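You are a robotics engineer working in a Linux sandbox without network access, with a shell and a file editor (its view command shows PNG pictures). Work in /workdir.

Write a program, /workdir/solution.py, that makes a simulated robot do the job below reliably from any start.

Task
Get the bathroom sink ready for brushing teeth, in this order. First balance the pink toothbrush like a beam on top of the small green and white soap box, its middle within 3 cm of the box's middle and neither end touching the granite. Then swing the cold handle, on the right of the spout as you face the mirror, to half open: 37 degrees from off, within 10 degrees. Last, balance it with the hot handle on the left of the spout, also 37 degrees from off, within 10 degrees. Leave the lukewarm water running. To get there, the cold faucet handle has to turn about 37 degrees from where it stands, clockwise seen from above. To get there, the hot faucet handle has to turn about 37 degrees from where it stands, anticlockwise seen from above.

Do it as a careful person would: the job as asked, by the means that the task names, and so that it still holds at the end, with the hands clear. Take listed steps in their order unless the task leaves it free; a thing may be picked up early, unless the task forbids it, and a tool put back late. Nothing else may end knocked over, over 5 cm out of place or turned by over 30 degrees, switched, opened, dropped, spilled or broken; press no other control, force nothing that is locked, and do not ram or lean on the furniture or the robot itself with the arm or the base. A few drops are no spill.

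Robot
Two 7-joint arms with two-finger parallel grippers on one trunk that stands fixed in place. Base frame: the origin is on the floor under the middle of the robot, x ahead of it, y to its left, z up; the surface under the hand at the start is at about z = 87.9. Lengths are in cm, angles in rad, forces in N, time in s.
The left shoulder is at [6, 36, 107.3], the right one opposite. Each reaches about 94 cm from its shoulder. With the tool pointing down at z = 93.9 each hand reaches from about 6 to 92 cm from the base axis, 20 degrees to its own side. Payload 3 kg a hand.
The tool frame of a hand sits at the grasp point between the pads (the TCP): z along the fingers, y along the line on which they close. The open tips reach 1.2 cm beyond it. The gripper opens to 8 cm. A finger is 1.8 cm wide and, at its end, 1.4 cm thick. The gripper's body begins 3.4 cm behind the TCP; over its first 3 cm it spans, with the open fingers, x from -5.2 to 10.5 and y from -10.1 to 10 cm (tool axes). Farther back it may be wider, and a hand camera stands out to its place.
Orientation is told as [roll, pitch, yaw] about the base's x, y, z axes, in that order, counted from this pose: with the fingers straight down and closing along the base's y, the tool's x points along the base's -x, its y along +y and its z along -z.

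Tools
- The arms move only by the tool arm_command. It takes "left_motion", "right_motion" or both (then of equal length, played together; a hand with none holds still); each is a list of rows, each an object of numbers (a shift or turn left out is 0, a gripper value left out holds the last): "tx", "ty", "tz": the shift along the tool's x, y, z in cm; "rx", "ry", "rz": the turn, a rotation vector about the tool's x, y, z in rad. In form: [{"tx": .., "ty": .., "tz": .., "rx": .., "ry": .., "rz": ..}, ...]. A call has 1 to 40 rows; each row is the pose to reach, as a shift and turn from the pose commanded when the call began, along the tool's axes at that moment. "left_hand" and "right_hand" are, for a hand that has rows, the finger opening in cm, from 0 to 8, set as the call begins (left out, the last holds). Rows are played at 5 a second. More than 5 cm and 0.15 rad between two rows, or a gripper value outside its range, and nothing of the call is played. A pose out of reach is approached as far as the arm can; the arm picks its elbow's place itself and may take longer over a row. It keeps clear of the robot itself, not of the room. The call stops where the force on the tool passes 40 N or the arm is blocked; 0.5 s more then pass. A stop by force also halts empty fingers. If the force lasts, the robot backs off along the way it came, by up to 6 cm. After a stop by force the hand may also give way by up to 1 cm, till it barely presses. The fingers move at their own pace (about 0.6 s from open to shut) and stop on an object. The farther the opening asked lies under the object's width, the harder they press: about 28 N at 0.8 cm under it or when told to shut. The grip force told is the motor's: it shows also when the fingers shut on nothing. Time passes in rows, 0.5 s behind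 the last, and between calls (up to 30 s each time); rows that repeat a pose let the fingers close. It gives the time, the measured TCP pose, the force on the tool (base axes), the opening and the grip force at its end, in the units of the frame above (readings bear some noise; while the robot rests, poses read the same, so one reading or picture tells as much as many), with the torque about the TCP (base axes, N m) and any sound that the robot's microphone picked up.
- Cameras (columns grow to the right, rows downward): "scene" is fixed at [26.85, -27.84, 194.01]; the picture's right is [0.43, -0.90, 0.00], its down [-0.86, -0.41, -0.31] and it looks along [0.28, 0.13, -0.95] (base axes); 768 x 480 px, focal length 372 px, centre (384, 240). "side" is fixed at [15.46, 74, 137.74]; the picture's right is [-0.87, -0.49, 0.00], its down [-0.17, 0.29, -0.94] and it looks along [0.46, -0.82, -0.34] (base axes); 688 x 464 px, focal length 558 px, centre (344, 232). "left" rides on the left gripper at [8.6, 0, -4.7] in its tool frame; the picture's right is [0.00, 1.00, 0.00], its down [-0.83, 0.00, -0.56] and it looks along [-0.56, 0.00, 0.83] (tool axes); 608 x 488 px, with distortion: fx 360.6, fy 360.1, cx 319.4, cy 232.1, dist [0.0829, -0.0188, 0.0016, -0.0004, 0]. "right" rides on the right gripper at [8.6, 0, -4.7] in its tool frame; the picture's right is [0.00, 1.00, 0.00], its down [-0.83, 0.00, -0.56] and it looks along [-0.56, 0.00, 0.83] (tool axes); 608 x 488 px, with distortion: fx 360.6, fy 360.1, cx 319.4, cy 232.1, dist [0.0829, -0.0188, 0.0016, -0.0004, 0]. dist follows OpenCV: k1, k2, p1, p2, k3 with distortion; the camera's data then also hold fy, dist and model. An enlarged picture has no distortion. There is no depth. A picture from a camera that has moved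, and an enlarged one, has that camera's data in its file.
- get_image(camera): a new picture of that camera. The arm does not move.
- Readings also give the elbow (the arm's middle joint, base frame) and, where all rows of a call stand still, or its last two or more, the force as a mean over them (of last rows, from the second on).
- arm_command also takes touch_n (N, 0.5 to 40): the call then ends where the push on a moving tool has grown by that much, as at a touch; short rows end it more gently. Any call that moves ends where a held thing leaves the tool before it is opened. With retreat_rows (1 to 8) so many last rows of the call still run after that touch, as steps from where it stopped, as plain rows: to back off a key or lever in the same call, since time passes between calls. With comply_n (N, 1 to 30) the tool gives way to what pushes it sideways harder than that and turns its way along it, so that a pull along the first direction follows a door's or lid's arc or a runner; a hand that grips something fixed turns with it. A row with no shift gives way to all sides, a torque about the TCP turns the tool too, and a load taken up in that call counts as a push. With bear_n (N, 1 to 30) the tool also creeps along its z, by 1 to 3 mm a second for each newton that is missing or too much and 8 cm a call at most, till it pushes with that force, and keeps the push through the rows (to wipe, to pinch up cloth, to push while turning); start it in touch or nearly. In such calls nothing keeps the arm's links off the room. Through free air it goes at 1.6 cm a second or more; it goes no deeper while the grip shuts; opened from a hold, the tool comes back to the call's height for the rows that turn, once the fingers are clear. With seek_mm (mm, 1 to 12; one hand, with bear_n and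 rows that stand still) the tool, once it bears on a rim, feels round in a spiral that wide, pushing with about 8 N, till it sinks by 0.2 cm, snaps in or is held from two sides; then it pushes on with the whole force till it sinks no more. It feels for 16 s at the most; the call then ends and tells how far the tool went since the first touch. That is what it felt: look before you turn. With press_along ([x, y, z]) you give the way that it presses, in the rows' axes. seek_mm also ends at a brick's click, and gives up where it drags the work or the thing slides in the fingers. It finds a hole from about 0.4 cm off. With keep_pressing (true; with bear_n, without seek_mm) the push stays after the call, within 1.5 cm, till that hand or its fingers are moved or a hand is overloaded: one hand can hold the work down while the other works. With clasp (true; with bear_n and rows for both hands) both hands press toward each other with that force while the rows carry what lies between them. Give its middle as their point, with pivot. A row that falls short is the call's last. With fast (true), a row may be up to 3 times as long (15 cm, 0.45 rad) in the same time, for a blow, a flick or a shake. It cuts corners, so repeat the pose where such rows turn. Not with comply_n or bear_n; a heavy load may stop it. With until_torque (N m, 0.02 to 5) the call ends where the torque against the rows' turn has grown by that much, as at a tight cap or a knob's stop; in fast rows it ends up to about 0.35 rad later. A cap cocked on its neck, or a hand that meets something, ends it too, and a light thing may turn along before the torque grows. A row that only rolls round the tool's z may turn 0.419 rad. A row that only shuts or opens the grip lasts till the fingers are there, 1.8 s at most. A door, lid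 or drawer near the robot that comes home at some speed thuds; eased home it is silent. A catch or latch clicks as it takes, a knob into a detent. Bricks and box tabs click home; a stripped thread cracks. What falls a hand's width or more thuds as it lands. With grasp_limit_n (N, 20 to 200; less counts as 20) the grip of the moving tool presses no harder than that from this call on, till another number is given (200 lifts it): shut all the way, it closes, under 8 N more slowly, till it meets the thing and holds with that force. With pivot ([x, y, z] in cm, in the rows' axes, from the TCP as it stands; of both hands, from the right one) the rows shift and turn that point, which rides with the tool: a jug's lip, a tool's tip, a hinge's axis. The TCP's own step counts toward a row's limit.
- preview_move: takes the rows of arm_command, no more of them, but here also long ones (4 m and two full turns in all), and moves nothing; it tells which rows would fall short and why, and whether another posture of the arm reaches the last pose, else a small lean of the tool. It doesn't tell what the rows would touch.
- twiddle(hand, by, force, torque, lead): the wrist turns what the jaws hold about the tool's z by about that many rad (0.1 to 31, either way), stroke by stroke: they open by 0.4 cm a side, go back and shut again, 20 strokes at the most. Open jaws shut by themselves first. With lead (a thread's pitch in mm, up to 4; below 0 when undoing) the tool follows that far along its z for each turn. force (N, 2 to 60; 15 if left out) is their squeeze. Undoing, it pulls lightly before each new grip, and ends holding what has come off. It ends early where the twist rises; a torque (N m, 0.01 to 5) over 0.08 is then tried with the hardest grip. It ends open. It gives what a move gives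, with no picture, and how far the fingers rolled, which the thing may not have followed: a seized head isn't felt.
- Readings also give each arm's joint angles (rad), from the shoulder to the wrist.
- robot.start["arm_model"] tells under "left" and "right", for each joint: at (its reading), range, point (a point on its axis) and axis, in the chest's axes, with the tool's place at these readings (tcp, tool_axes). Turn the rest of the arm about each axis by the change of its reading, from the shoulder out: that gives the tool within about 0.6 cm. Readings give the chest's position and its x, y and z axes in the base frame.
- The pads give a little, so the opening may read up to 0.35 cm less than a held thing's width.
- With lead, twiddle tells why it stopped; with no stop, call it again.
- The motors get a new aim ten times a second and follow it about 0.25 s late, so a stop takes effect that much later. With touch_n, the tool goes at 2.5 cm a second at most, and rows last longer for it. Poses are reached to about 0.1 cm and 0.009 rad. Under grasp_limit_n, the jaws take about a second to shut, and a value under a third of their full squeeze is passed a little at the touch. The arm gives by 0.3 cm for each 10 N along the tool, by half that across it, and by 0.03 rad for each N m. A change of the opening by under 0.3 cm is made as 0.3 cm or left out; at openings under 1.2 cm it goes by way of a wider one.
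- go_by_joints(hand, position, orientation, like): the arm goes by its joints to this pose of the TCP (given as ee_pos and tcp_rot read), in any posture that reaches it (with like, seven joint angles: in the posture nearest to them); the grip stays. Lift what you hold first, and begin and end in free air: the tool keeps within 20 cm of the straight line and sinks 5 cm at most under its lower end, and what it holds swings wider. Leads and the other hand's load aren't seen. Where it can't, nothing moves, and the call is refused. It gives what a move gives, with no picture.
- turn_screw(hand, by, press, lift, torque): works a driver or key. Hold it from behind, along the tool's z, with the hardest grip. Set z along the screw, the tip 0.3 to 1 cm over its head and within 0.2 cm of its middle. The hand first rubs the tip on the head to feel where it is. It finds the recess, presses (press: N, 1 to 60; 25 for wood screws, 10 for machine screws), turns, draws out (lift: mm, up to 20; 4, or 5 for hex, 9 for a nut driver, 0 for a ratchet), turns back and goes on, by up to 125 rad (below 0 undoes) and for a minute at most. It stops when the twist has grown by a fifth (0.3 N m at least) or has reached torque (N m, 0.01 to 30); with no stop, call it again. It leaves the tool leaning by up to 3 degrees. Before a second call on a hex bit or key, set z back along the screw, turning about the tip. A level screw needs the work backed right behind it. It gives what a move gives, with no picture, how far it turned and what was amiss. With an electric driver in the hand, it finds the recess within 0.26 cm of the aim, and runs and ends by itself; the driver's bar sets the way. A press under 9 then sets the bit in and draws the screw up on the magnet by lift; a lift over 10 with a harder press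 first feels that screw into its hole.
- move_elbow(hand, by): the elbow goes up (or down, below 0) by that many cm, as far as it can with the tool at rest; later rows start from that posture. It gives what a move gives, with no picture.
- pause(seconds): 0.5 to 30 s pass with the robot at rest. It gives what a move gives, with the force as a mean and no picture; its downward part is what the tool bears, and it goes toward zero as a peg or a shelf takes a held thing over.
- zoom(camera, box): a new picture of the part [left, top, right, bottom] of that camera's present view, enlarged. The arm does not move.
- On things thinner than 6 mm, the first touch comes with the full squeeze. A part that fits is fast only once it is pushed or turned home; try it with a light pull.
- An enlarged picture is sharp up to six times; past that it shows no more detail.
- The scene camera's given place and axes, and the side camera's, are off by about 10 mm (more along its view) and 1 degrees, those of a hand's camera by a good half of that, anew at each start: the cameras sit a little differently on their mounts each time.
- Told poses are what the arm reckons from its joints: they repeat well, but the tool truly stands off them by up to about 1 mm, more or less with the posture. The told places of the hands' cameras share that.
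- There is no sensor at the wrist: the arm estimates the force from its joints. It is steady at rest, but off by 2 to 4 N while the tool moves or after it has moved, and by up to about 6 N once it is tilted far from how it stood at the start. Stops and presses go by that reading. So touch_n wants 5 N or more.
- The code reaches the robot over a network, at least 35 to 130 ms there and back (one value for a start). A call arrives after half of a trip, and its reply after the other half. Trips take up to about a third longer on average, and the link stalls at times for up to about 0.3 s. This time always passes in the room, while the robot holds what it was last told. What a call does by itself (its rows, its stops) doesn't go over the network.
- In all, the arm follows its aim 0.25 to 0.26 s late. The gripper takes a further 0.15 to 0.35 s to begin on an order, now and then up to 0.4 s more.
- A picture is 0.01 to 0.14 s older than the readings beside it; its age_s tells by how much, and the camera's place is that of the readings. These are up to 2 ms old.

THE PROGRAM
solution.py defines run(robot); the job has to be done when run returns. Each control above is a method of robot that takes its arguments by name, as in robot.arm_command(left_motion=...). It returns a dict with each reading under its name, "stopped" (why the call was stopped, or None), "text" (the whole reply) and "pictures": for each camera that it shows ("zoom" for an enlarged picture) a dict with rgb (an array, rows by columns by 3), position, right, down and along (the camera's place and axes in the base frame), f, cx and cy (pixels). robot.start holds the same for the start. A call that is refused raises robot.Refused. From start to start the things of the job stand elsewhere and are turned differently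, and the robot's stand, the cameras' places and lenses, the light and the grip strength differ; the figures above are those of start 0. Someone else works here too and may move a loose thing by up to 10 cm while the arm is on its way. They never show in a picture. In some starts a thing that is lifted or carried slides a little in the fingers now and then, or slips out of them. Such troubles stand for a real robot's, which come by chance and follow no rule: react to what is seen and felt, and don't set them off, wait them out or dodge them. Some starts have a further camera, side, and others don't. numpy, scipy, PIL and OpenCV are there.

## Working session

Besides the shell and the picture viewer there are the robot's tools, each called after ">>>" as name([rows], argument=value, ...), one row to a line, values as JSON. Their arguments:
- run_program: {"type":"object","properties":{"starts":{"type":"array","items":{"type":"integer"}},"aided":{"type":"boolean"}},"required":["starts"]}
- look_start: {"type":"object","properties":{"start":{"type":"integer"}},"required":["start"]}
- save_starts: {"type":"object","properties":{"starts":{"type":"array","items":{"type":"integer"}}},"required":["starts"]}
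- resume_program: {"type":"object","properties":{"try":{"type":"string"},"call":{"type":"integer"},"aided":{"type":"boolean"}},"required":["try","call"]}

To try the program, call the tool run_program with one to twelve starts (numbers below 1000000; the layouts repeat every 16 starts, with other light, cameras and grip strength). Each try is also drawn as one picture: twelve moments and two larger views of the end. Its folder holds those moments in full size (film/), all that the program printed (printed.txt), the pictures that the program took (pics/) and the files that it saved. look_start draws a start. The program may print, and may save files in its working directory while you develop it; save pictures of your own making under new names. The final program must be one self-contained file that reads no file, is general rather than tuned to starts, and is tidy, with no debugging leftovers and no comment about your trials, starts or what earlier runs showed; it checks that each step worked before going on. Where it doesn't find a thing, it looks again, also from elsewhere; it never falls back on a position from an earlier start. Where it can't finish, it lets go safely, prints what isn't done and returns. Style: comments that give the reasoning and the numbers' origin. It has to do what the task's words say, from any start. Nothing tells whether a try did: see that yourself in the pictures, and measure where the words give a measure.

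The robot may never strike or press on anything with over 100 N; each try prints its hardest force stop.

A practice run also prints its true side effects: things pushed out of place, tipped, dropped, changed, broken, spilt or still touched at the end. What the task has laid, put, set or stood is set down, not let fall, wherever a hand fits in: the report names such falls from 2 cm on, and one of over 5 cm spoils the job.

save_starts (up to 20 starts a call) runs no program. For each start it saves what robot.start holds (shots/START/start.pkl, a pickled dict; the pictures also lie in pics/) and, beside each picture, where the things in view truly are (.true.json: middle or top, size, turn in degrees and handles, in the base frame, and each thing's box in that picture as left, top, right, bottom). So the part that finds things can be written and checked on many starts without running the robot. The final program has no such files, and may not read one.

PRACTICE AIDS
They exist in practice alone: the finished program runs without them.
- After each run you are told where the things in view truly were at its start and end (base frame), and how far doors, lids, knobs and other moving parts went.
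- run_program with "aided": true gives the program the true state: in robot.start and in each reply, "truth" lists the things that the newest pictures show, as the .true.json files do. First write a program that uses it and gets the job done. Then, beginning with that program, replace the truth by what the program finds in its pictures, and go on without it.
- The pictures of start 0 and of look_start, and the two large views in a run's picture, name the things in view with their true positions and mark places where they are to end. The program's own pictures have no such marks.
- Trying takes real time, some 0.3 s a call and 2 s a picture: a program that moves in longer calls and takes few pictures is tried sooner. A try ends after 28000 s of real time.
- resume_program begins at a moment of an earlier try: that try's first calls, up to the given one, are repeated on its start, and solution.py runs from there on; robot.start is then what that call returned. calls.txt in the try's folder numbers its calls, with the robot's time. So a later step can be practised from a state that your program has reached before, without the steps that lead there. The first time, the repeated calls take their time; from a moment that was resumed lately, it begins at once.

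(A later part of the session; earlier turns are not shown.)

```bash
cd /workdir; cat > lay.py <<'E'
import json,pickle,sys,glob
for s in map(int,sys.argv[1:]):
    st=pickle.load(open(f'shots/{s}/start.pkl','rb'))
    T={}
    for f in glob.glob(f'shots/{s}/pics/*.true.json'):
        for t in json.load(open(f))['things']:
            T[t['name']]=t
    print('==',s,list(st['pictures']),'L',st['left_ee_pos'],st['left_tcp_rot'],'R',st['right_ee_pos'],st['right_tcp_rot'],'chest',st['chest position'], 'scene',st['pictures']['scene']['position'])
    for n,t in T.items():
        if 'clip' in n or 'trigger' in n: continue
        print('   ',n,{k:v for k,v in t.items() if k in('centre','size','yaw','pivot','handles','now','foot_top_z')})
E
python3 lay.py $(seq 0 15)
```

```text
== 0 ['scene', 'right', 'left', 'side'] L [53.89, 26.52, 120.67] [0.0, 0.0, -0.002] R [50.05, -21.28, 116.39] [0.0, 0.0, 0.0] chest [0.0, 0.0, 107.3] scene [ 26.85 -27.84 194.01]
    pink toothbrush {'centre': [45.1, -45.8, 88.6], 'size': [18.2, 1.3, 1.5], 'yaw': 180.0, 'foot_top_z': [87.9, 89.4]}
    bar soap box {'centre': [76.4, -39.8, 89.5], 'size': [9.0, 6.0, 3.2], 'yaw': -61.0, 'foot_top_z': [87.9, 91.1]}
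    cold faucet handle {'centre': [77.7, 16.2, 94.4], 'handles': [[77.5, 12.6, 97.4]], 'pivot': [77.8, 17.4, 91.9], 'now': 0.0}
    hot faucet handle {'centre': [77.7, 28.9, 94.4], 'handles': [[77.5, 32.6, 97.4]], 'pivot': [77.8, 27.8, 91.9], 'now': 0.0}
    orange washcloth {'centre': [43.5, -17.3, 89.0]}
    tall plastic cup {'centre': [71.5, -12.6, 96.3], 'size': [10.6, 10.3, 16.8], 'yaw': -125.0, 'foot_top_z': [87.9, 104.7]}
    blue soap pump {'centre': [74.7, 7.1, 107.2], 'handles': [[75.2, 6.5, 108.0]], 'now': -0.0}
    lilac soap pump {'centre': [78.4, -2.1, 104.4], 'handles': [[79.0, -2.6, 105.2]], 'now': -0.0}
    sink drain lift rod {'centre': [80.9, 22.6, 95.1], 'handles': [[80.9, 22.6, 96.9]], 'now': -0.0}
    bathroom spray {'centre': [66.3, 55.0, 100.9], 'size': [6.3, 11.8, 26.1], 'yaw': -30.0, 'foot_top_z': [87.9, 114.0]}
    blue soap bottle {'centre': [75.2, 6.5, 96.1], 'size': [8.0, 5.1, 16.4], 'yaw': -145.0, 'foot_top_z': [87.9, 104.3]}
== 1 ['scene', 'right', 'left', 'side'] L [53.32, 37.33, 119.58] [0.0, -0.002, -0.002] R [63.46, -9.37, 121.29] [0.0, 0.0, 0.0] chest [0.01, -0.01, 107.31] scene [ 57.1  -13.   197.11]
    pink toothbrush {'centre': [44.5, -35.9, 88.6], 'size': [18.2, 1.3, 1.5], 'yaw': 180.0, 'foot_top_z': [87.9, 89.4]}
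    bar soap box {'centre': [58.9, -34.6, 89.5], 'size': [9.0, 6.0, 3.2], 'yaw': 98.0, 'foot_top_z': [87.9, 91.1]}
    cold faucet handle {'centre': [72.7, 21.2, 94.4], 'handles': [[72.5, 17.6, 97.4]], 'pivot': [72.8, 22.4, 91.9], 'now': 0.0}
    hot faucet handle {'centre': [72.7, 34.0, 94.4], 'handles': [[72.5, 37.6, 97.4]], 'pivot': [72.8, 32.8, 91.9], 'now': 0.0}
    lilac soap pump {'centre': [73.4, 2.9, 104.4], 'handles': [[74.0, 2.4, 105.2]], 'now': -0.0}
    tall plastic cup {'centre': [66.5, -7.6, 96.3], 'size': [10.6, 10.3, 16.8], 'yaw': -125.0, 'foot_top_z': [87.9, 104.7]}
    blue soap pump {'centre': [69.8, 12.1, 107.2], 'handles': [[70.2, 11.5, 108.0]], 'now': -0.0}
    lilac soap bottle {'centre': [74.0, 2.4, 94.7], 'size': [8.0, 5.1, 13.6], 'yaw': -130.0, 'foot_top_z': [87.9, 101.5]}
    bathroom spray {'centre': [61.3, 60.0, 100.9], 'size': [6.3, 11.8, 26.1], 'yaw': -30.0, 'foot_top_z': [87.9, 114.0]}
    sink drain lift rod {'centre': [75.9, 27.6, 95.1], 'handles': [[75.9, 27.6, 96.9]], 'now': -0.0}
    blue soap bottle {'centre': [70.2, 11.5, 96.1], 'size': [8.0, 5.1, 16.4], 'yaw': -145.0, 'foot_top_z': [87.9, 104.3]}
    wipes tub {'centre': [50.8, 67.7, 98.4], 'size': [9.1, 9.1, 21.1], 'yaw': -80.0, 'foot_top_z': [87.9, 109.0]}
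    glass spray {'centre': [72.4, 65.0, 102.3], 'size': [6.3, 11.8, 28.9], 'yaw': -20.0, 'foot_top_z': [87.9, 116.8]}
    orange washcloth {'centre': [38.5, -12.3, 89.0]}
== 2 ['scene', 'right', 'left', 'side'] L [50.84, 21.48, 119.0] [0.0, 0.0, -0.002] R [58.93, -16.72, 117.28] [-0.002, 0.002, 0.0] chest [0.02, -0.0, 107.31] scene [ 19.44 -46.25 221.29]
    pink toothbrush {'centre': [44.6, -37.9, 88.6], 'size': [18.2, 1.3, 1.5], 'yaw': 180.0, 'foot_top_z': [87.9, 89.4]}
    bar soap box {'centre': [66.7, -36.9, 89.5], 'size': [9.0, 6.0, 3.2], 'yaw': -70.0, 'foot_top_z': [87.9, 91.1]}
    cold faucet handle {'centre': [72.7, 11.2, 94.4], 'handles': [[72.5, 7.6, 97.4]], 'pivot': [72.8, 12.4, 91.9], 'now': 0.0}
    hot faucet handle {'centre': [72.7, 24.0, 94.4], 'handles': [[72.5, 27.6, 97.4]], 'pivot': [72.8, 22.8, 91.9], 'now': 0.0}
    lilac soap pump {'centre': [73.4, -7.1, 104.4], 'handles': [[74.0, -7.6, 105.2]], 'now': -0.0}
    tall plastic cup {'centre': [66.5, -17.6, 96.3], 'size': [10.6, 10.3, 16.8], 'yaw': -125.0, 'foot_top_z': [87.9, 104.7]}
    blue soap pump {'centre': [69.7, 2.1, 107.2], 'handles': [[70.2, 1.5, 108.0]], 'now': -0.0}
    lilac soap bottle {'centre': [74.0, -7.6, 94.7], 'size': [8.0, 5.1, 13.6], 'yaw': -130.0, 'foot_top_z': [87.9, 101.5]}
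    blue soap bottle {'centre': [70.2, 1.5, 96.1], 'size': [8.0, 5.1, 16.4], 'yaw': -145.0, 'foot_top_z': [87.9, 104.3]}
    sink drain lift rod {'centre': [75.9, 17.6, 95.1], 'handles': [[75.9, 17.6, 96.9]], 'now': -0.0}
    orange washcloth {'centre': [38.5, -22.3, 89.0]}
== 3 ['scene', 'right', 'left', 'side'] L [58.13, 26.02, 121.3] [0.0, 0.002, 0.002] R [50.27, -11.69, 120.05] [0.0, 0.0, -0.002] chest [-0.0, 0.01, 107.31] scene [ 21.84 -24.93 195.64]
    pink toothbrush {'centre': [41.7, -46.4, 88.6], 'size': [18.2, 1.3, 1.5], 'yaw': 180.0, 'foot_top_z': [87.9, 89.4]}
    bar soap box {'centre': [74.3, -40.7, 89.5], 'size': [9.0, 6.0, 3.2], 'yaw': -30.0, 'foot_top_z': [87.9, 91.1]}
    cold faucet handle {'centre': [77.7, 16.2, 94.4], 'handles': [[77.5, 12.6, 97.4]], 'pivot': [77.8, 17.4, 91.9], 'now': 0.0}
    hot faucet handle {'centre': [77.7, 28.9, 94.4], 'handles': [[77.5, 32.6, 97.4]], 'pivot': [77.8, 27.8, 91.9], 'now': 0.0}
    blue soap pump {'centre': [74.7, 7.1, 107.2], 'handles': [[75.2, 6.5, 108.0]], 'now': -0.0}
    tall plastic cup {'centre': [71.5, -12.6, 96.3], 'size': [10.6, 10.3, 16.8], 'yaw': -125.0, 'foot_top_z': [87.9, 104.7]}
    orange washcloth {'centre': [43.5, -17.3, 89.0]}
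    lilac soap pump {'centre': [78.4, -2.1, 104.4], 'handles': [[79.0, -2.6, 105.2]], 'now': -0.0}
    sink drain lift rod {'centre': [80.9, 22.6, 95.1], 'handles': [[80.9, 22.6, 96.9]], 'now': -0.0}
    blue soap bottle {'centre': [75.2, 6.5, 96.1], 'size': [8.0, 5.1, 16.4], 'yaw': -145.0, 'foot_top_z': [87.9, 104.3]}
    wipes tub lid {'centre': [55.7, 62.7, 109.4], 'handles': [[52.1, 62.0, 109.5]], 'pivot': [59.0, 63.2, 109.3], 'now': -0.0}
    bathroom spray {'centre': [66.3, 55.0, 100.9], 'size': [6.3, 11.8, 26.1], 'yaw': -30.0, 'foot_top_z': [87.9, 114.0]}
== 4 ['scene', 'right', 'left', 'side'] L [47.68, 33.67, 111.35] [0.0, 0.0, -0.002] R [50.83, -12.66, 112.82] [0.0, 0.0, -0.002] chest [0.01, -0.02, 107.29] scene [ 35.94 -37.71 190.28]
    pink toothbrush {'centre': [42.8, -34.6, 88.6], 'size': [18.2, 1.3, 1.5], 'yaw': 180.0, 'foot_top_z': [87.9, 89.4]}
    bar soap box {'centre': [62.4, -35.5, 89.5], 'size': [9.0, 6.0, 3.2], 'yaw': -172.0, 'foot_top_z': [87.9, 91.1]}
    cold faucet handle {'centre': [77.7, 16.2, 94.4], 'handles': [[77.5, 12.6, 97.4]], 'pivot': [77.8, 17.4, 91.9], 'now': 0.0}
    hot faucet handle {'centre': [77.7, 28.9, 94.4], 'handles': [[77.5, 32.6, 97.4]], 'pivot': [77.8, 27.8, 91.9], 'now': 0.0}
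    orange washcloth {'centre': [43.5, -17.3, 89.0]}
    tall plastic cup {'centre': [71.5, -12.6, 96.3], 'size': [10.6, 10.3, 16.8], 'yaw': -125.0, 'foot_top_z': [87.9, 104.7]}
    lilac soap pump {'centre': [78.4, -2.1, 104.4], 'handles': [[79.0, -2.6, 105.2]], 'now': -0.0}
    blue soap pump {'centre': [74.7, 7.1, 107.2], 'handles': [[75.2, 6.5, 108.0]], 'now': -0.0}
    bathroom spray {'centre': [66.3, 55.0, 100.9], 'size': [6.3, 11.8, 26.1], 'yaw': -30.0, 'foot_top_z': [87.9, 114.0]}
    wipes tub {'centre': [55.8, 62.7, 98.4], 'size': [9.1, 9.1, 21.1], 'yaw': -80.0, 'foot_top_z': [87.9, 109.0]}
    lilac soap bottle {'centre': [79.0, -2.6, 94.7], 'size': [8.0, 5.1, 13.6], 'yaw': -130.0, 'foot_top_z': [87.9, 101.5]}
== 5 ['scene', 'right', 'left', 'side'] L [64.81, 17.64, 117.21] [0.001, 0.0, -0.004] R [59.32, -21.23, 117.29] [0.0, 0.0, -0.002] chest [-0.0, 0.01, 107.28] scene [ 37.88 -22.92 196.03]
    pink toothbrush {'centre': [40.4, -43.3, 88.6], 'size': [18.2, 1.3, 1.5], 'yaw': 180.0, 'foot_top_z': [87.9, 89.4]}
    bar soap box {'centre': [65.6, -51.2, 89.5], 'size': [9.0, 6.0, 3.2], 'yaw': 171.0, 'foot_top_z': [87.9, 91.1]}
    cold faucet handle {'centre': [67.7, 6.2, 94.4], 'handles': [[67.5, 2.6, 97.4]], 'pivot': [67.8, 7.4, 91.9], 'now': 0.0}
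    hot faucet handle {'centre': [67.7, 19.0, 94.4], 'handles': [[67.5, 22.6, 97.4]], 'pivot': [67.8, 17.8, 91.9], 'now': 0.0}
    lilac soap pump {'centre': [68.4, -12.1, 104.4], 'handles': [[69.0, -12.6, 105.2]], 'now': -0.0}
    tall plastic cup {'centre': [61.5, -22.6, 96.3], 'size': [10.6, 10.3, 16.8], 'yaw': -125.0, 'foot_top_z': [87.9, 104.7]}
    blue soap pump {'centre': [64.7, -2.9, 107.2], 'handles': [[65.2, -3.5, 108.0]], 'now': -0.0}
    sink drain lift rod {'centre': [70.9, 12.6, 95.1], 'handles': [[70.9, 12.6, 96.9]], 'now': -0.0}
    lilac soap bottle {'centre': [69.0, -12.6, 94.7], 'size': [8.0, 5.1, 13.6], 'yaw': -130.0, 'foot_top_z': [87.9, 101.5]}
    blue soap bottle {'centre': [65.2, -3.5, 96.1], 'size': [8.0, 5.1, 16.4], 'yaw': -145.0, 'foot_top_z': [87.9, 104.3]}
    bathroom spray {'centre': [56.3, 45.0, 100.9], 'size': [6.3, 11.8, 26.1], 'yaw': -30.0, 'foot_top_z': [87.9, 114.0]}
    glass spray {'centre': [67.4, 50.0, 102.3], 'size': [6.3, 11.8, 28.9], 'yaw': -20.0, 'foot_top_z': [87.9, 116.8]}
    orange washcloth {'centre': [33.5, -27.3, 89.0]}
    wipes tub {'centre': [45.8, 52.7, 98.4], 'size': [9.1, 9.1, 21.1], 'yaw': -80.0, 'foot_top_z': [87.9, 109.0]}
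== 6 ['scene', 'right', 'left', 'side'] L [62.7, 28.41, 117.56] [0.0, -0.002, 0.0] R [54.04, -11.48, 118.96] [0.0, 0.0, -0.002] chest [0.0, -0.02, 107.3] scene [ 53.34 -29.05 197.43]
    pink toothbrush {'centre': [33.1, -46.9, 88.6], 'size': [18.2, 1.3, 1.5], 'yaw': 180.0, 'foot_top_z': [87.9, 89.4]}
    bar soap box {'centre': [64.6, -41.7, 89.5], 'size': [9.0, 6.0, 3.2], 'yaw': -60.0, 'foot_top_z': [87.9, 91.1]}
    cold faucet handle {'centre': [67.7, 16.2, 94.4], 'handles': [[67.5, 12.6, 97.4]], 'pivot': [67.8, 17.4, 91.9], 'now': 0.0}
    hot faucet handle {'centre': [67.7, 29.0, 94.4], 'handles': [[67.5, 32.6, 97.4]], 'pivot': [67.8, 27.8, 91.9], 'now': 0.0}
    lilac soap pump {'centre': [68.4, -2.1, 104.4], 'handles': [[69.0, -2.6, 105.2]], 'now': -0.0}
    blue soap pump {'centre': [64.7, 7.1, 107.2], 'handles': [[65.2, 6.5, 108.0]], 'now': -0.0}
    tall plastic cup {'centre': [61.5, -12.6, 96.3], 'size': [10.6, 10.3, 16.8], 'yaw': -125.0, 'foot_top_z': [87.9, 104.7]}
    sink drain lift rod {'centre': [70.9, 22.6, 95.1], 'handles': [[70.9, 22.6, 96.9]], 'now': -0.0}
    lilac soap bottle {'centre': [69.0, -2.6, 94.7], 'size': [8.0, 5.1, 13.6], 'yaw': -130.0, 'foot_top_z': [87.9, 101.5]}
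    blue soap bottle {'centre': [65.2, 6.5, 96.1], 'size': [8.0, 5.1, 16.4], 'yaw': -145.0, 'foot_top_z': [87.9, 104.3]}
    bathroom spray {'centre': [56.3, 55.0, 100.9], 'size': [6.3, 11.8, 26.1], 'yaw': -30.0, 'foot_top_z': [87.9, 114.0]}
    orange washcloth {'centre': [33.5, -17.3, 89.0]}
== 7 ['scene', 'right', 'left', 'side'] L [63.57, 27.04, 117.4] [0.0, 0.0, 0.0] R [64.47, -13.1, 114.91] [0.0, 0.0, -0.002] chest [-0.0, 0.0, 107.32] scene [ 37.25 -17.34 201.05]
    pink toothbrush {'centre': [34.5, -48.0, 88.6], 'size': [18.2, 1.3, 1.5], 'yaw': 180.0, 'foot_top_z': [87.9, 89.4]}
    bar soap box {'centre': [62.3, -37.5, 89.5], 'size': [9.0, 6.0, 3.2], 'yaw': 46.0, 'foot_top_z': [87.9, 91.1]}
    cold faucet handle {'centre': [67.7, 16.2, 94.4], 'handles': [[67.5, 12.6, 97.4]], 'pivot': [67.8, 17.4, 91.9], 'now': 0.0}
    hot faucet handle {'centre': [67.7, 29.0, 94.4], 'handles': [[67.5, 32.6, 97.4]], 'pivot': [67.8, 27.8, 91.9], 'now': 0.0}
    lilac soap pump {'centre': [68.4, -2.1, 104.4], 'handles': [[69.0, -2.6, 105.2]], 'now': -0.0}
    tall plastic cup {'centre': [61.5, -12.6, 96.3], 'size': [10.6, 10.3, 16.8], 'yaw': -125.0, 'foot_top_z': [87.9, 104.7]}
    blue soap pump {'centre': [64.7, 7.1, 107.2], 'handles': [[65.2, 6.5, 108.0]], 'now': -0.0}
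    sink drain lift rod {'centre': [70.9, 22.6, 95.1], 'handles': [[70.9, 22.6, 96.9]], 'now': -0.0}
    lilac soap bottle {'centre': [69.0, -2.6, 94.7], 'size': [8.0, 5.1, 13.6], 'yaw': -130.0, 'foot_top_z': [87.9, 101.5]}
    blue soap bottle {'centre': [65.2, 6.5, 96.1], 'size': [8.0, 5.1, 16.4], 'yaw': -145.0, 'foot_top_z': [87.9, 104.3]}
    bathroom spray {'centre': [56.3, 55.0, 100.9], 'size': [6.3, 11.8, 26.1], 'yaw': -30.0, 'foot_top_z': [87.9, 114.0]}
    glass spray {'centre': [67.4, 60.0, 102.3], 'size': [6.3, 11.8, 28.9], 'yaw': -20.0, 'foot_top_z': [87.9, 116.8]}
    orange washcloth {'centre': [33.5, -17.3, 89.0]}
    wipes tub {'centre': [45.8, 62.7, 98.4], 'size': [9.1, 9.1, 21.1], 'yaw': -80.0, 'foot_top_z': [87.9, 109.0]}
== 8 ['scene', 'right', 'left', 'side'] L [53.35, 37.53, 111.75] [0.0, 0.002, -0.002] R [65.47, -13.66, 113.56] [0.0, 0.0, 0.0] chest [0.01, -0.02, 107.29] scene [ 35.65 -28.05 227.37]
    pink toothbrush {'centre': [38.8, -32.4, 88.6], 'size': [18.2, 1.3, 1.5], 'yaw': 180.0, 'foot_top_z': [87.9, 89.4]}
    bar soap box {'centre': [65.0, -37.1, 89.5], 'size': [9.0, 6.0, 3.2], 'yaw': 36.0, 'foot_top_z': [87.9, 91.1]}
    cold faucet handle {'centre': [67.7, 16.2, 94.4], 'handles': [[67.5, 12.6, 97.4]], 'pivot': [67.8, 17.4, 91.9], 'now': 0.0}
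    hot faucet handle {'centre': [67.7, 29.0, 94.4], 'handles': [[67.5, 32.6, 97.4]], 'pivot': [67.8, 27.8, 91.9], 'now': 0.0}
    lilac soap pump {'centre': [68.4, -2.1, 104.4], 'handles': [[69.0, -2.6, 105.2]], 'now': -0.0}
    tall plastic cup {'centre': [61.5, -12.6, 96.3], 'size': [10.6, 10.3, 16.8], 'yaw': -125.0, 'foot_top_z': [87.9, 104.7]}
    blue soap pump {'centre': [64.7, 7.1, 107.2], 'handles': [[65.2, 6.5, 108.0]], 'now': -0.0}
    bathroom spray {'centre': [56.3, 55.0, 100.9], 'size': [6.3, 11.8, 26.1], 'yaw': -30.0, 'foot_top_z': [87.9, 114.0]}
    lilac soap bottle {'centre': [69.0, -2.6, 94.7], 'size': [8.0, 5.1, 13.6], 'yaw': -130.0, 'foot_top_z': [87.9, 101.5]}
    wipes tub lid {'centre': [45.7, 62.7, 109.4], 'handles': [[42.1, 62.0, 109.5]], 'pivot': [49.0, 63.2, 109.3], 'now': -0.0}
    blue soap bottle {'centre': [65.2, 6.5, 96.1], 'size': [8.0, 5.1, 16.4], 'yaw': -145.0, 'foot_top_z': [87.9, 104.3]}
    sink drain lift rod {'centre': [70.9, 22.6, 95.1], 'handles': [[70.9, 22.6, 96.9]], 'now': -0.0}
    wipes tub {'centre': [45.8, 62.7, 98.4], 'size': [9.1, 9.1, 21.1], 'yaw': -80.0, 'foot_top_z': [87.9, 109.0]}
    glass spray {'centre': [67.4, 60.0, 102.3], 'size': [6.3, 11.8, 28.9], 'yaw': -20.0, 'foot_top_z': [87.9, 116.8]}
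    orange washcloth {'centre': [33.5, -17.3, 89.0]}
== 9 ['scene', 'right', 'left', 'side'] L [49.02, 32.59, 112.23] [0.0, 0.0, -0.002] R [61.38, -18.31, 111.53] [-0.001, 0.0, -0.002] chest [0.0, 0.0, 107.28] scene [ 57.45 -21.34 197.81]
    pink toothbrush {'centre': [43.3, -31.2, 88.6], 'size': [18.2, 1.3, 1.5], 'yaw': 180.0, 'foot_top_z': [87.9, 89.4]}
    bar soap box {'centre': [67.0, -37.6, 89.5], 'size': [9.0, 6.0, 3.2], 'yaw': 113.0, 'foot_top_z': [87.9, 91.1]}
    cold faucet handle {'centre': [77.7, 16.2, 94.4], 'handles': [[77.5, 12.6, 97.4]], 'pivot': [77.8, 17.4, 91.9], 'now': 0.0}
    hot faucet handle {'centre': [77.7, 28.9, 94.4], 'handles': [[77.5, 32.6, 97.4]], 'pivot': [77.8, 27.8, 91.9], 'now': 0.0}
    tall plastic cup {'centre': [71.5, -12.6, 96.3], 'size': [10.6, 10.3, 16.8], 'yaw': -125.0, 'foot_top_z': [87.9, 104.7]}
    lilac soap pump {'centre': [78.4, -2.1, 104.4], 'handles': [[79.0, -2.6, 105.2]], 'now': -0.0}
    orange washcloth {'centre': [43.5, -17.3, 89.0]}
    blue soap pump {'centre': [74.7, 7.1, 107.2], 'handles': [[75.2, 6.5, 108.0]], 'now': -0.0}
    lilac soap bottle {'centre': [79.0, -2.6, 94.7], 'size': [8.0, 5.1, 13.6], 'yaw': -130.0, 'foot_top_z': [87.9, 101.5]}
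    bathroom spray {'centre': [66.3, 55.0, 100.9], 'size': [6.3, 11.8, 26.1], 'yaw': -30.0, 'foot_top_z': [87.9, 114.0]}
    blue soap bottle {'centre': [75.2, 6.5, 96.1], 'size': [8.0, 5.1, 16.4], 'yaw': -145.0, 'foot_top_z': [87.9, 104.3]}
== 10 ['scene', 'right', 'left', 'side'] L [47.79, 32.88, 114.93] [0.0, 0.0, -0.002] R [63.37, -23.87, 112.4] [0.0, 0.0, -0.002] chest [0.01, 0.0, 107.3] scene [ 70.39 -16.4  195.78]
    pink toothbrush {'centre': [46.6, -42.4, 88.6], 'size': [18.2, 1.3, 1.5], 'yaw': 180.0, 'foot_top_z': [87.9, 89.4]}
    bar soap box {'centre': [66.0, -33.6, 89.5], 'size': [9.0, 6.0, 3.2], 'yaw': 28.0, 'foot_top_z': [87.9, 91.1]}
    cold faucet handle {'centre': [77.7, 16.2, 94.4], 'handles': [[77.5, 12.6, 97.4]], 'pivot': [77.8, 17.4, 91.9], 'now': 0.0}
    hot faucet handle {'centre': [77.7, 28.9, 94.4], 'handles': [[77.5, 32.6, 97.4]], 'pivot': [77.8, 27.8, 91.9], 'now': 0.0}
    tall plastic cup {'centre': [71.5, -12.6, 96.3], 'size': [10.6, 10.3, 16.8], 'yaw': -125.0, 'foot_top_z': [87.9, 104.7]}
    lilac soap pump {'centre': [78.4, -2.1, 104.4], 'handles': [[79.0, -2.6, 105.2]], 'now': -0.0}
    wipes tub lid {'centre': [55.7, 62.7, 109.4], 'handles': [[52.1, 62.0, 109.5]], 'pivot': [59.0, 63.2, 109.3], 'now': -0.0}
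    orange washcloth {'centre': [43.5, -17.3, 89.0]}
    lilac soap bottle {'centre': [79.0, -2.6, 94.7], 'size': [8.0, 5.1, 13.6], 'yaw': -130.0, 'foot_top_z': [87.9, 101.5]}
    blue soap pump {'centre': [74.7, 7.1, 107.2], 'handles': [[75.2, 6.5, 108.0]], 'now': -0.0}
    bathroom spray {'centre': [66.3, 55.0, 100.9], 'size': [6.3, 11.8, 26.1], 'yaw': -30.0, 'foot_top_z': [87.9, 114.0]}
== 11 ['scene', 'right', 'left', 'side'] L [56.85, 35.66, 112.87] [0.0, -0.002, -0.002] R [67.33, -13.01, 116.52] [0.0, 0.0, -0.002] chest [0.02, 0.01, 107.29] scene [ 68.65 -14.57 190.12]
    pink toothbrush {'centre': [52.4, -32.9, 88.6], 'size': [18.2, 1.3, 1.5], 'yaw': 180.0, 'foot_top_z': [87.9, 89.4]}
    bar soap box {'centre': [70.4, -29.3, 89.5], 'size': [9.0, 6.0, 3.2], 'yaw': 94.0, 'foot_top_z': [87.9, 91.1]}
    cold faucet handle {'centre': [77.7, 16.2, 94.4], 'handles': [[77.5, 12.6, 97.4]], 'pivot': [77.8, 17.4, 91.9], 'now': 0.0}
    hot faucet handle {'centre': [77.7, 28.9, 94.4], 'handles': [[77.5, 32.6, 97.4]], 'pivot': [77.8, 27.8, 91.9], 'now': 0.0}
    lilac soap pump {'centre': [78.4, -2.1, 104.4], 'handles': [[79.0, -2.6, 105.2]], 'now': -0.0}
    tall plastic cup {'centre': [71.5, -12.6, 96.3], 'size': [10.6, 10.3, 16.8], 'yaw': -125.0, 'foot_top_z': [87.9, 104.7]}
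    blue soap pump {'centre': [74.7, 7.1, 107.2], 'handles': [[75.2, 6.5, 108.0]], 'now': -0.0}
    bathroom spray {'centre': [66.3, 55.0, 100.9], 'size': [6.3, 11.8, 26.1], 'yaw': -30.0, 'foot_top_z': [87.9, 114.0]}
    lilac soap bottle {'centre': [79.0, -2.6, 94.7], 'size': [8.0, 5.1, 13.6], 'yaw': -130.0, 'foot_top_z': [87.9, 101.5]}
    wipes tub {'centre': [55.8, 62.7, 98.4], 'size': [9.1, 9.1, 21.1], 'yaw': -80.0, 'foot_top_z': [87.9, 109.0]}
    blue soap bottle {'centre': [75.2, 6.5, 96.1], 'size': [8.0, 5.1, 16.4], 'yaw': -145.0, 'foot_top_z': [87.9, 104.3]}
    sink drain lift rod {'centre': [80.9, 22.6, 95.1], 'handles': [[80.9, 22.6, 96.9]], 'now': -0.0}
== 12 ['scene', 'right', 'left', 'side'] L [55.89, 38.47, 113.08] [0.0, 0.0, -0.002] R [50.89, -10.49, 113.58] [0.002, 0.0, 0.0] chest [-0.01, -0.0, 107.3] scene [ 62.44  13.14 194.97]
    pink toothbrush {'centre': [54.0, -41.0, 88.6], 'size': [18.2, 1.3, 1.5], 'yaw': -180.0, 'foot_top_z': [87.9, 89.4]}
    bar soap box {'centre': [71.3, -37.9, 89.5], 'size': [9.0, 6.0, 3.2], 'yaw': 166.0, 'foot_top_z': [87.9, 91.1]}
    cold faucet handle {'centre': [72.7, 21.2, 94.4], 'handles': [[72.5, 17.6, 97.4]], 'pivot': [72.8, 22.4, 91.9], 'now': 0.0}
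    hot faucet handle {'centre': [72.7, 34.0, 94.4], 'handles': [[72.5, 37.6, 97.4]], 'pivot': [72.8, 32.8, 91.9], 'now': 0.0}
    tall plastic cup {'centre': [66.5, -7.6, 96.3], 'size': [10.6, 10.3, 16.8], 'yaw': -125.0, 'foot_top_z': [87.9, 104.7]}
    bathroom spray {'centre': [61.2, 60.0, 100.9], 'size': [6.3, 11.8, 26.1], 'yaw': -30.0, 'foot_top_z': [87.9, 114.0]}
    orange washcloth {'centre': [38.5, -12.2, 89.0]}
    lilac soap pump {'centre': [73.4, 2.9, 104.4], 'handles': [[74.0, 2.4, 105.2]], 'now': -0.0}
    sink drain lift rod {'centre': [75.9, 27.6, 95.1], 'handles': [[75.9, 27.6, 96.9]], 'now': -0.0}
    blue soap pump {'centre': [69.7, 12.1, 107.2], 'handles': [[70.2, 11.5, 108.0]], 'now': -0.0}
    lilac soap bottle {'centre': [74.0, 2.4, 94.7], 'size': [8.0, 5.1, 13.6], 'yaw': -130.0, 'foot_top_z': [87.9, 101.5]}
    glass spray {'centre': [72.4, 65.0, 102.3], 'size': [6.3, 11.8, 28.9], 'yaw': -20.0, 'foot_top_z': [87.9, 116.8]}
== 13 ['scene', 'right', 'left', 'side'] L [46.93, 37.5, 115.12] [0.0, -0.002, 0.0] R [48.44, -1.94, 112.49] [-0.002, 0.002, 0.0] chest [0.01, 0.0, 107.3] scene [ 39.02   3.71 198.65]
    pink toothbrush {'centre': [48.0, -35.9, 88.6], 'size': [18.2, 1.3, 1.5], 'yaw': -180.0, 'foot_top_z': [87.9, 89.4]}
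    bar soap box {'centre': [62.5, -19.5, 89.5], 'size': [9.0, 6.0, 3.2], 'yaw': -77.0, 'foot_top_z': [87.9, 91.1]}
    cold faucet handle {'centre': [67.7, 26.2, 94.4], 'handles': [[67.5, 22.6, 97.4]], 'pivot': [67.8, 27.4, 91.9], 'now': 0.0}
    hot faucet handle {'centre': [67.7, 39.0, 94.4], 'handles': [[67.5, 42.6, 97.4]], 'pivot': [67.8, 37.8, 91.9], 'now': 0.0}
    tall plastic cup {'centre': [61.5, -2.6, 96.3], 'size': [10.6, 10.3, 16.8], 'yaw': -125.0, 'foot_top_z': [87.9, 104.7]}
    lilac soap pump {'centre': [68.4, 7.9, 104.4], 'handles': [[69.0, 7.4, 105.2]], 'now': -0.0}
    blue soap pump {'centre': [64.7, 17.1, 107.2], 'handles': [[65.2, 16.5, 108.0]], 'now': -0.0}
    orange washcloth {'centre': [33.5, -7.2, 89.0]}
    lilac soap bottle {'centre': [69.0, 7.4, 94.7], 'size': [8.0, 5.1, 13.6], 'yaw': -130.0, 'foot_top_z': [87.9, 101.5]}
    blue soap bottle {'centre': [65.2, 16.5, 96.1], 'size': [8.0, 5.1, 16.4], 'yaw': -145.0, 'foot_top_z': [87.9, 104.3]}
    sink drain lift rod {'centre': [70.9, 32.6, 95.1], 'handles': [[70.9, 32.6, 96.9]], 'now': -0.0}
    bathroom spray {'centre': [56.2, 65.0, 100.9], 'size': [6.3, 11.8, 26.1], 'yaw': -30.0, 'foot_top_z': [87.9, 114.0]}
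== 14 ['scene', 'right', 'left', 'side'] L [33.41, 3.54, 112.38] [0.0, 0.0, 0.0] R [40.45, -32.14, 113.8] [0.0, -0.002, 0.0] chest [-0.01, -0.01, 107.29] scene [ 62.49  -6.22 192.  ]
    pink toothbrush {'centre': [48.9, -64.3, 88.6], 'size': [18.2, 1.3, 1.5], 'yaw': 180.0, 'foot_top_z': [87.9, 89.4]}
    bar soap box {'centre': [63.5, -57.5, 89.5], 'size': [9.0, 6.0, 3.2], 'yaw': 30.0, 'foot_top_z': [87.9, 91.1]}
    cold faucet handle {'centre': [67.7, -3.8, 94.4], 'handles': [[67.5, -7.4, 97.4]], 'pivot': [67.8, -2.6, 91.9], 'now': 0.0}
    hot faucet handle {'centre': [67.7, 9.0, 94.4], 'handles': [[67.5, 12.6, 97.4]], 'pivot': [67.8, 7.8, 91.9], 'now': 0.0}
    orange washcloth {'centre': [33.5, -37.3, 89.0]}
    tall plastic cup {'centre': [61.5, -32.6, 96.3], 'size': [10.6, 10.3, 16.8], 'yaw': -125.0, 'foot_top_z': [87.9, 104.7]}
    lilac soap pump {'centre': [68.4, -22.1, 104.4], 'handles': [[69.0, -22.6, 105.2]], 'now': -0.0}
    blue soap pump {'centre': [64.7, -12.9, 107.2], 'handles': [[65.2, -13.5, 108.0]], 'now': -0.0}
    lilac soap bottle {'centre': [69.0, -22.6, 94.7], 'size': [8.0, 5.1, 13.6], 'yaw': -130.0, 'foot_top_z': [87.9, 101.5]}
    blue soap bottle {'centre': [65.2, -13.5, 96.1], 'size': [8.0, 5.1, 16.4], 'yaw': -145.0, 'foot_top_z': [87.9, 104.3]}
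    wipes tub lid {'centre': [45.7, 42.7, 109.4], 'handles': [[42.1, 42.0, 109.5]], 'pivot': [49.0, 43.2, 109.3], 'now': -0.0}
== 15 ['scene', 'right', 'left', 'side'] L [50.18, 32.45, 118.67] [-0.002, -0.002, 0.0] R [50.23, -14.49, 110.92] [0.0, 0.0, -0.002] chest [0.0, 0.0, 107.3] scene [ 58.98  10.38 198.36]
    pink toothbrush {'centre': [48.5, -38.6, 88.6], 'size': [18.2, 1.3, 1.5], 'yaw': 180.0, 'foot_top_z': [87.9, 89.4]}
    bar soap box {'centre': [70.0, -43.6, 89.5], 'size': [9.0, 6.0, 3.2], 'yaw': 109.0, 'foot_top_z': [87.9, 91.1]}
    cold faucet handle {'centre': [77.7, 16.2, 94.4], 'handles': [[77.5, 12.6, 97.4]], 'pivot': [77.8, 17.4, 91.9], 'now': 0.0}
    hot faucet handle {'centre': [77.7, 28.9, 94.4], 'handles': [[77.5, 32.6, 97.4]], 'pivot': [77.8, 27.8, 91.9], 'now': 0.0}
    orange washcloth {'centre': [43.5, -17.3, 89.0]}
    tall plastic cup {'centre': [71.5, -12.6, 96.3], 'size': [10.6, 10.3, 16.8], 'yaw': -125.0, 'foot_top_z': [87.9, 104.7]}
    lilac soap pump {'centre': [78.4, -2.1, 104.4], 'handles': [[79.0, -2.6, 105.2]], 'now': -0.0}
    blue soap pump {'centre': [74.7, 7.1, 107.2], 'handles': [[75.2, 6.5, 108.0]], 'now': -0.0}
    bathroom spray {'centre': [66.3, 55.0, 100.9], 'size': [6.3, 11.8, 26.1], 'yaw': -30.0, 'foot_top_z': [87.9, 114.0]}
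    lilac soap bottle {'centre': [79.0, -2.6, 94.7], 'size': [8.0, 5.1, 13.6], 'yaw': -130.0, 'foot_top_z': [87.9, 101.5]}
    blue soap bottle {'centre': [75.2, 6.5, 96.1], 'size': [8.0, 5.1, 16.4], 'yaw': -145.0, 'foot_top_z': [87.9, 104.3]}
```

```bash
cd /workdir; mkdir -p v; cat > mont.py <<'E'
import sys,cv2,numpy as np
def mont(ims,cols,w=None):
    H=max(i.shape[0] for i in ims);W=max(i.shape[1] for i in ims)
    rows=(len(ims)+cols-1)//cols
    o=np.zeros((rows*H,cols*W,3),np.uint8)
    for k,i in enumerate(ims):
        r,c=divmod(k,cols);o[r*H:r*H+i.shape[0],c*W:c*W+i.shape[1]]=i
    if w: o=cv2.resize(o,(w,int(o.shape[0]*w/o.shape[1])),interpolation=cv2.INTER_AREA)
    return o
if __name__=='__main__':
    cv2.imwrite(sys.argv[1],mont([cv2.imread(f) for f in sys.argv[4:]],int(sys.argv[2]),int(sys.argv[3]) or None))
E
python3 mont.py v/a.png 2 0 shots/{0,1,2,3,4,5}/pics/000_scene.png; python3 mont.py v/b.png 2 0 shots/{6,7,8,9,10,11}/pics/000_scene.png;  python3 mont.py v/c.png 2 0 shots/{12,13,14,15}/pics/000_scene.png
```

```text
(no output)
```

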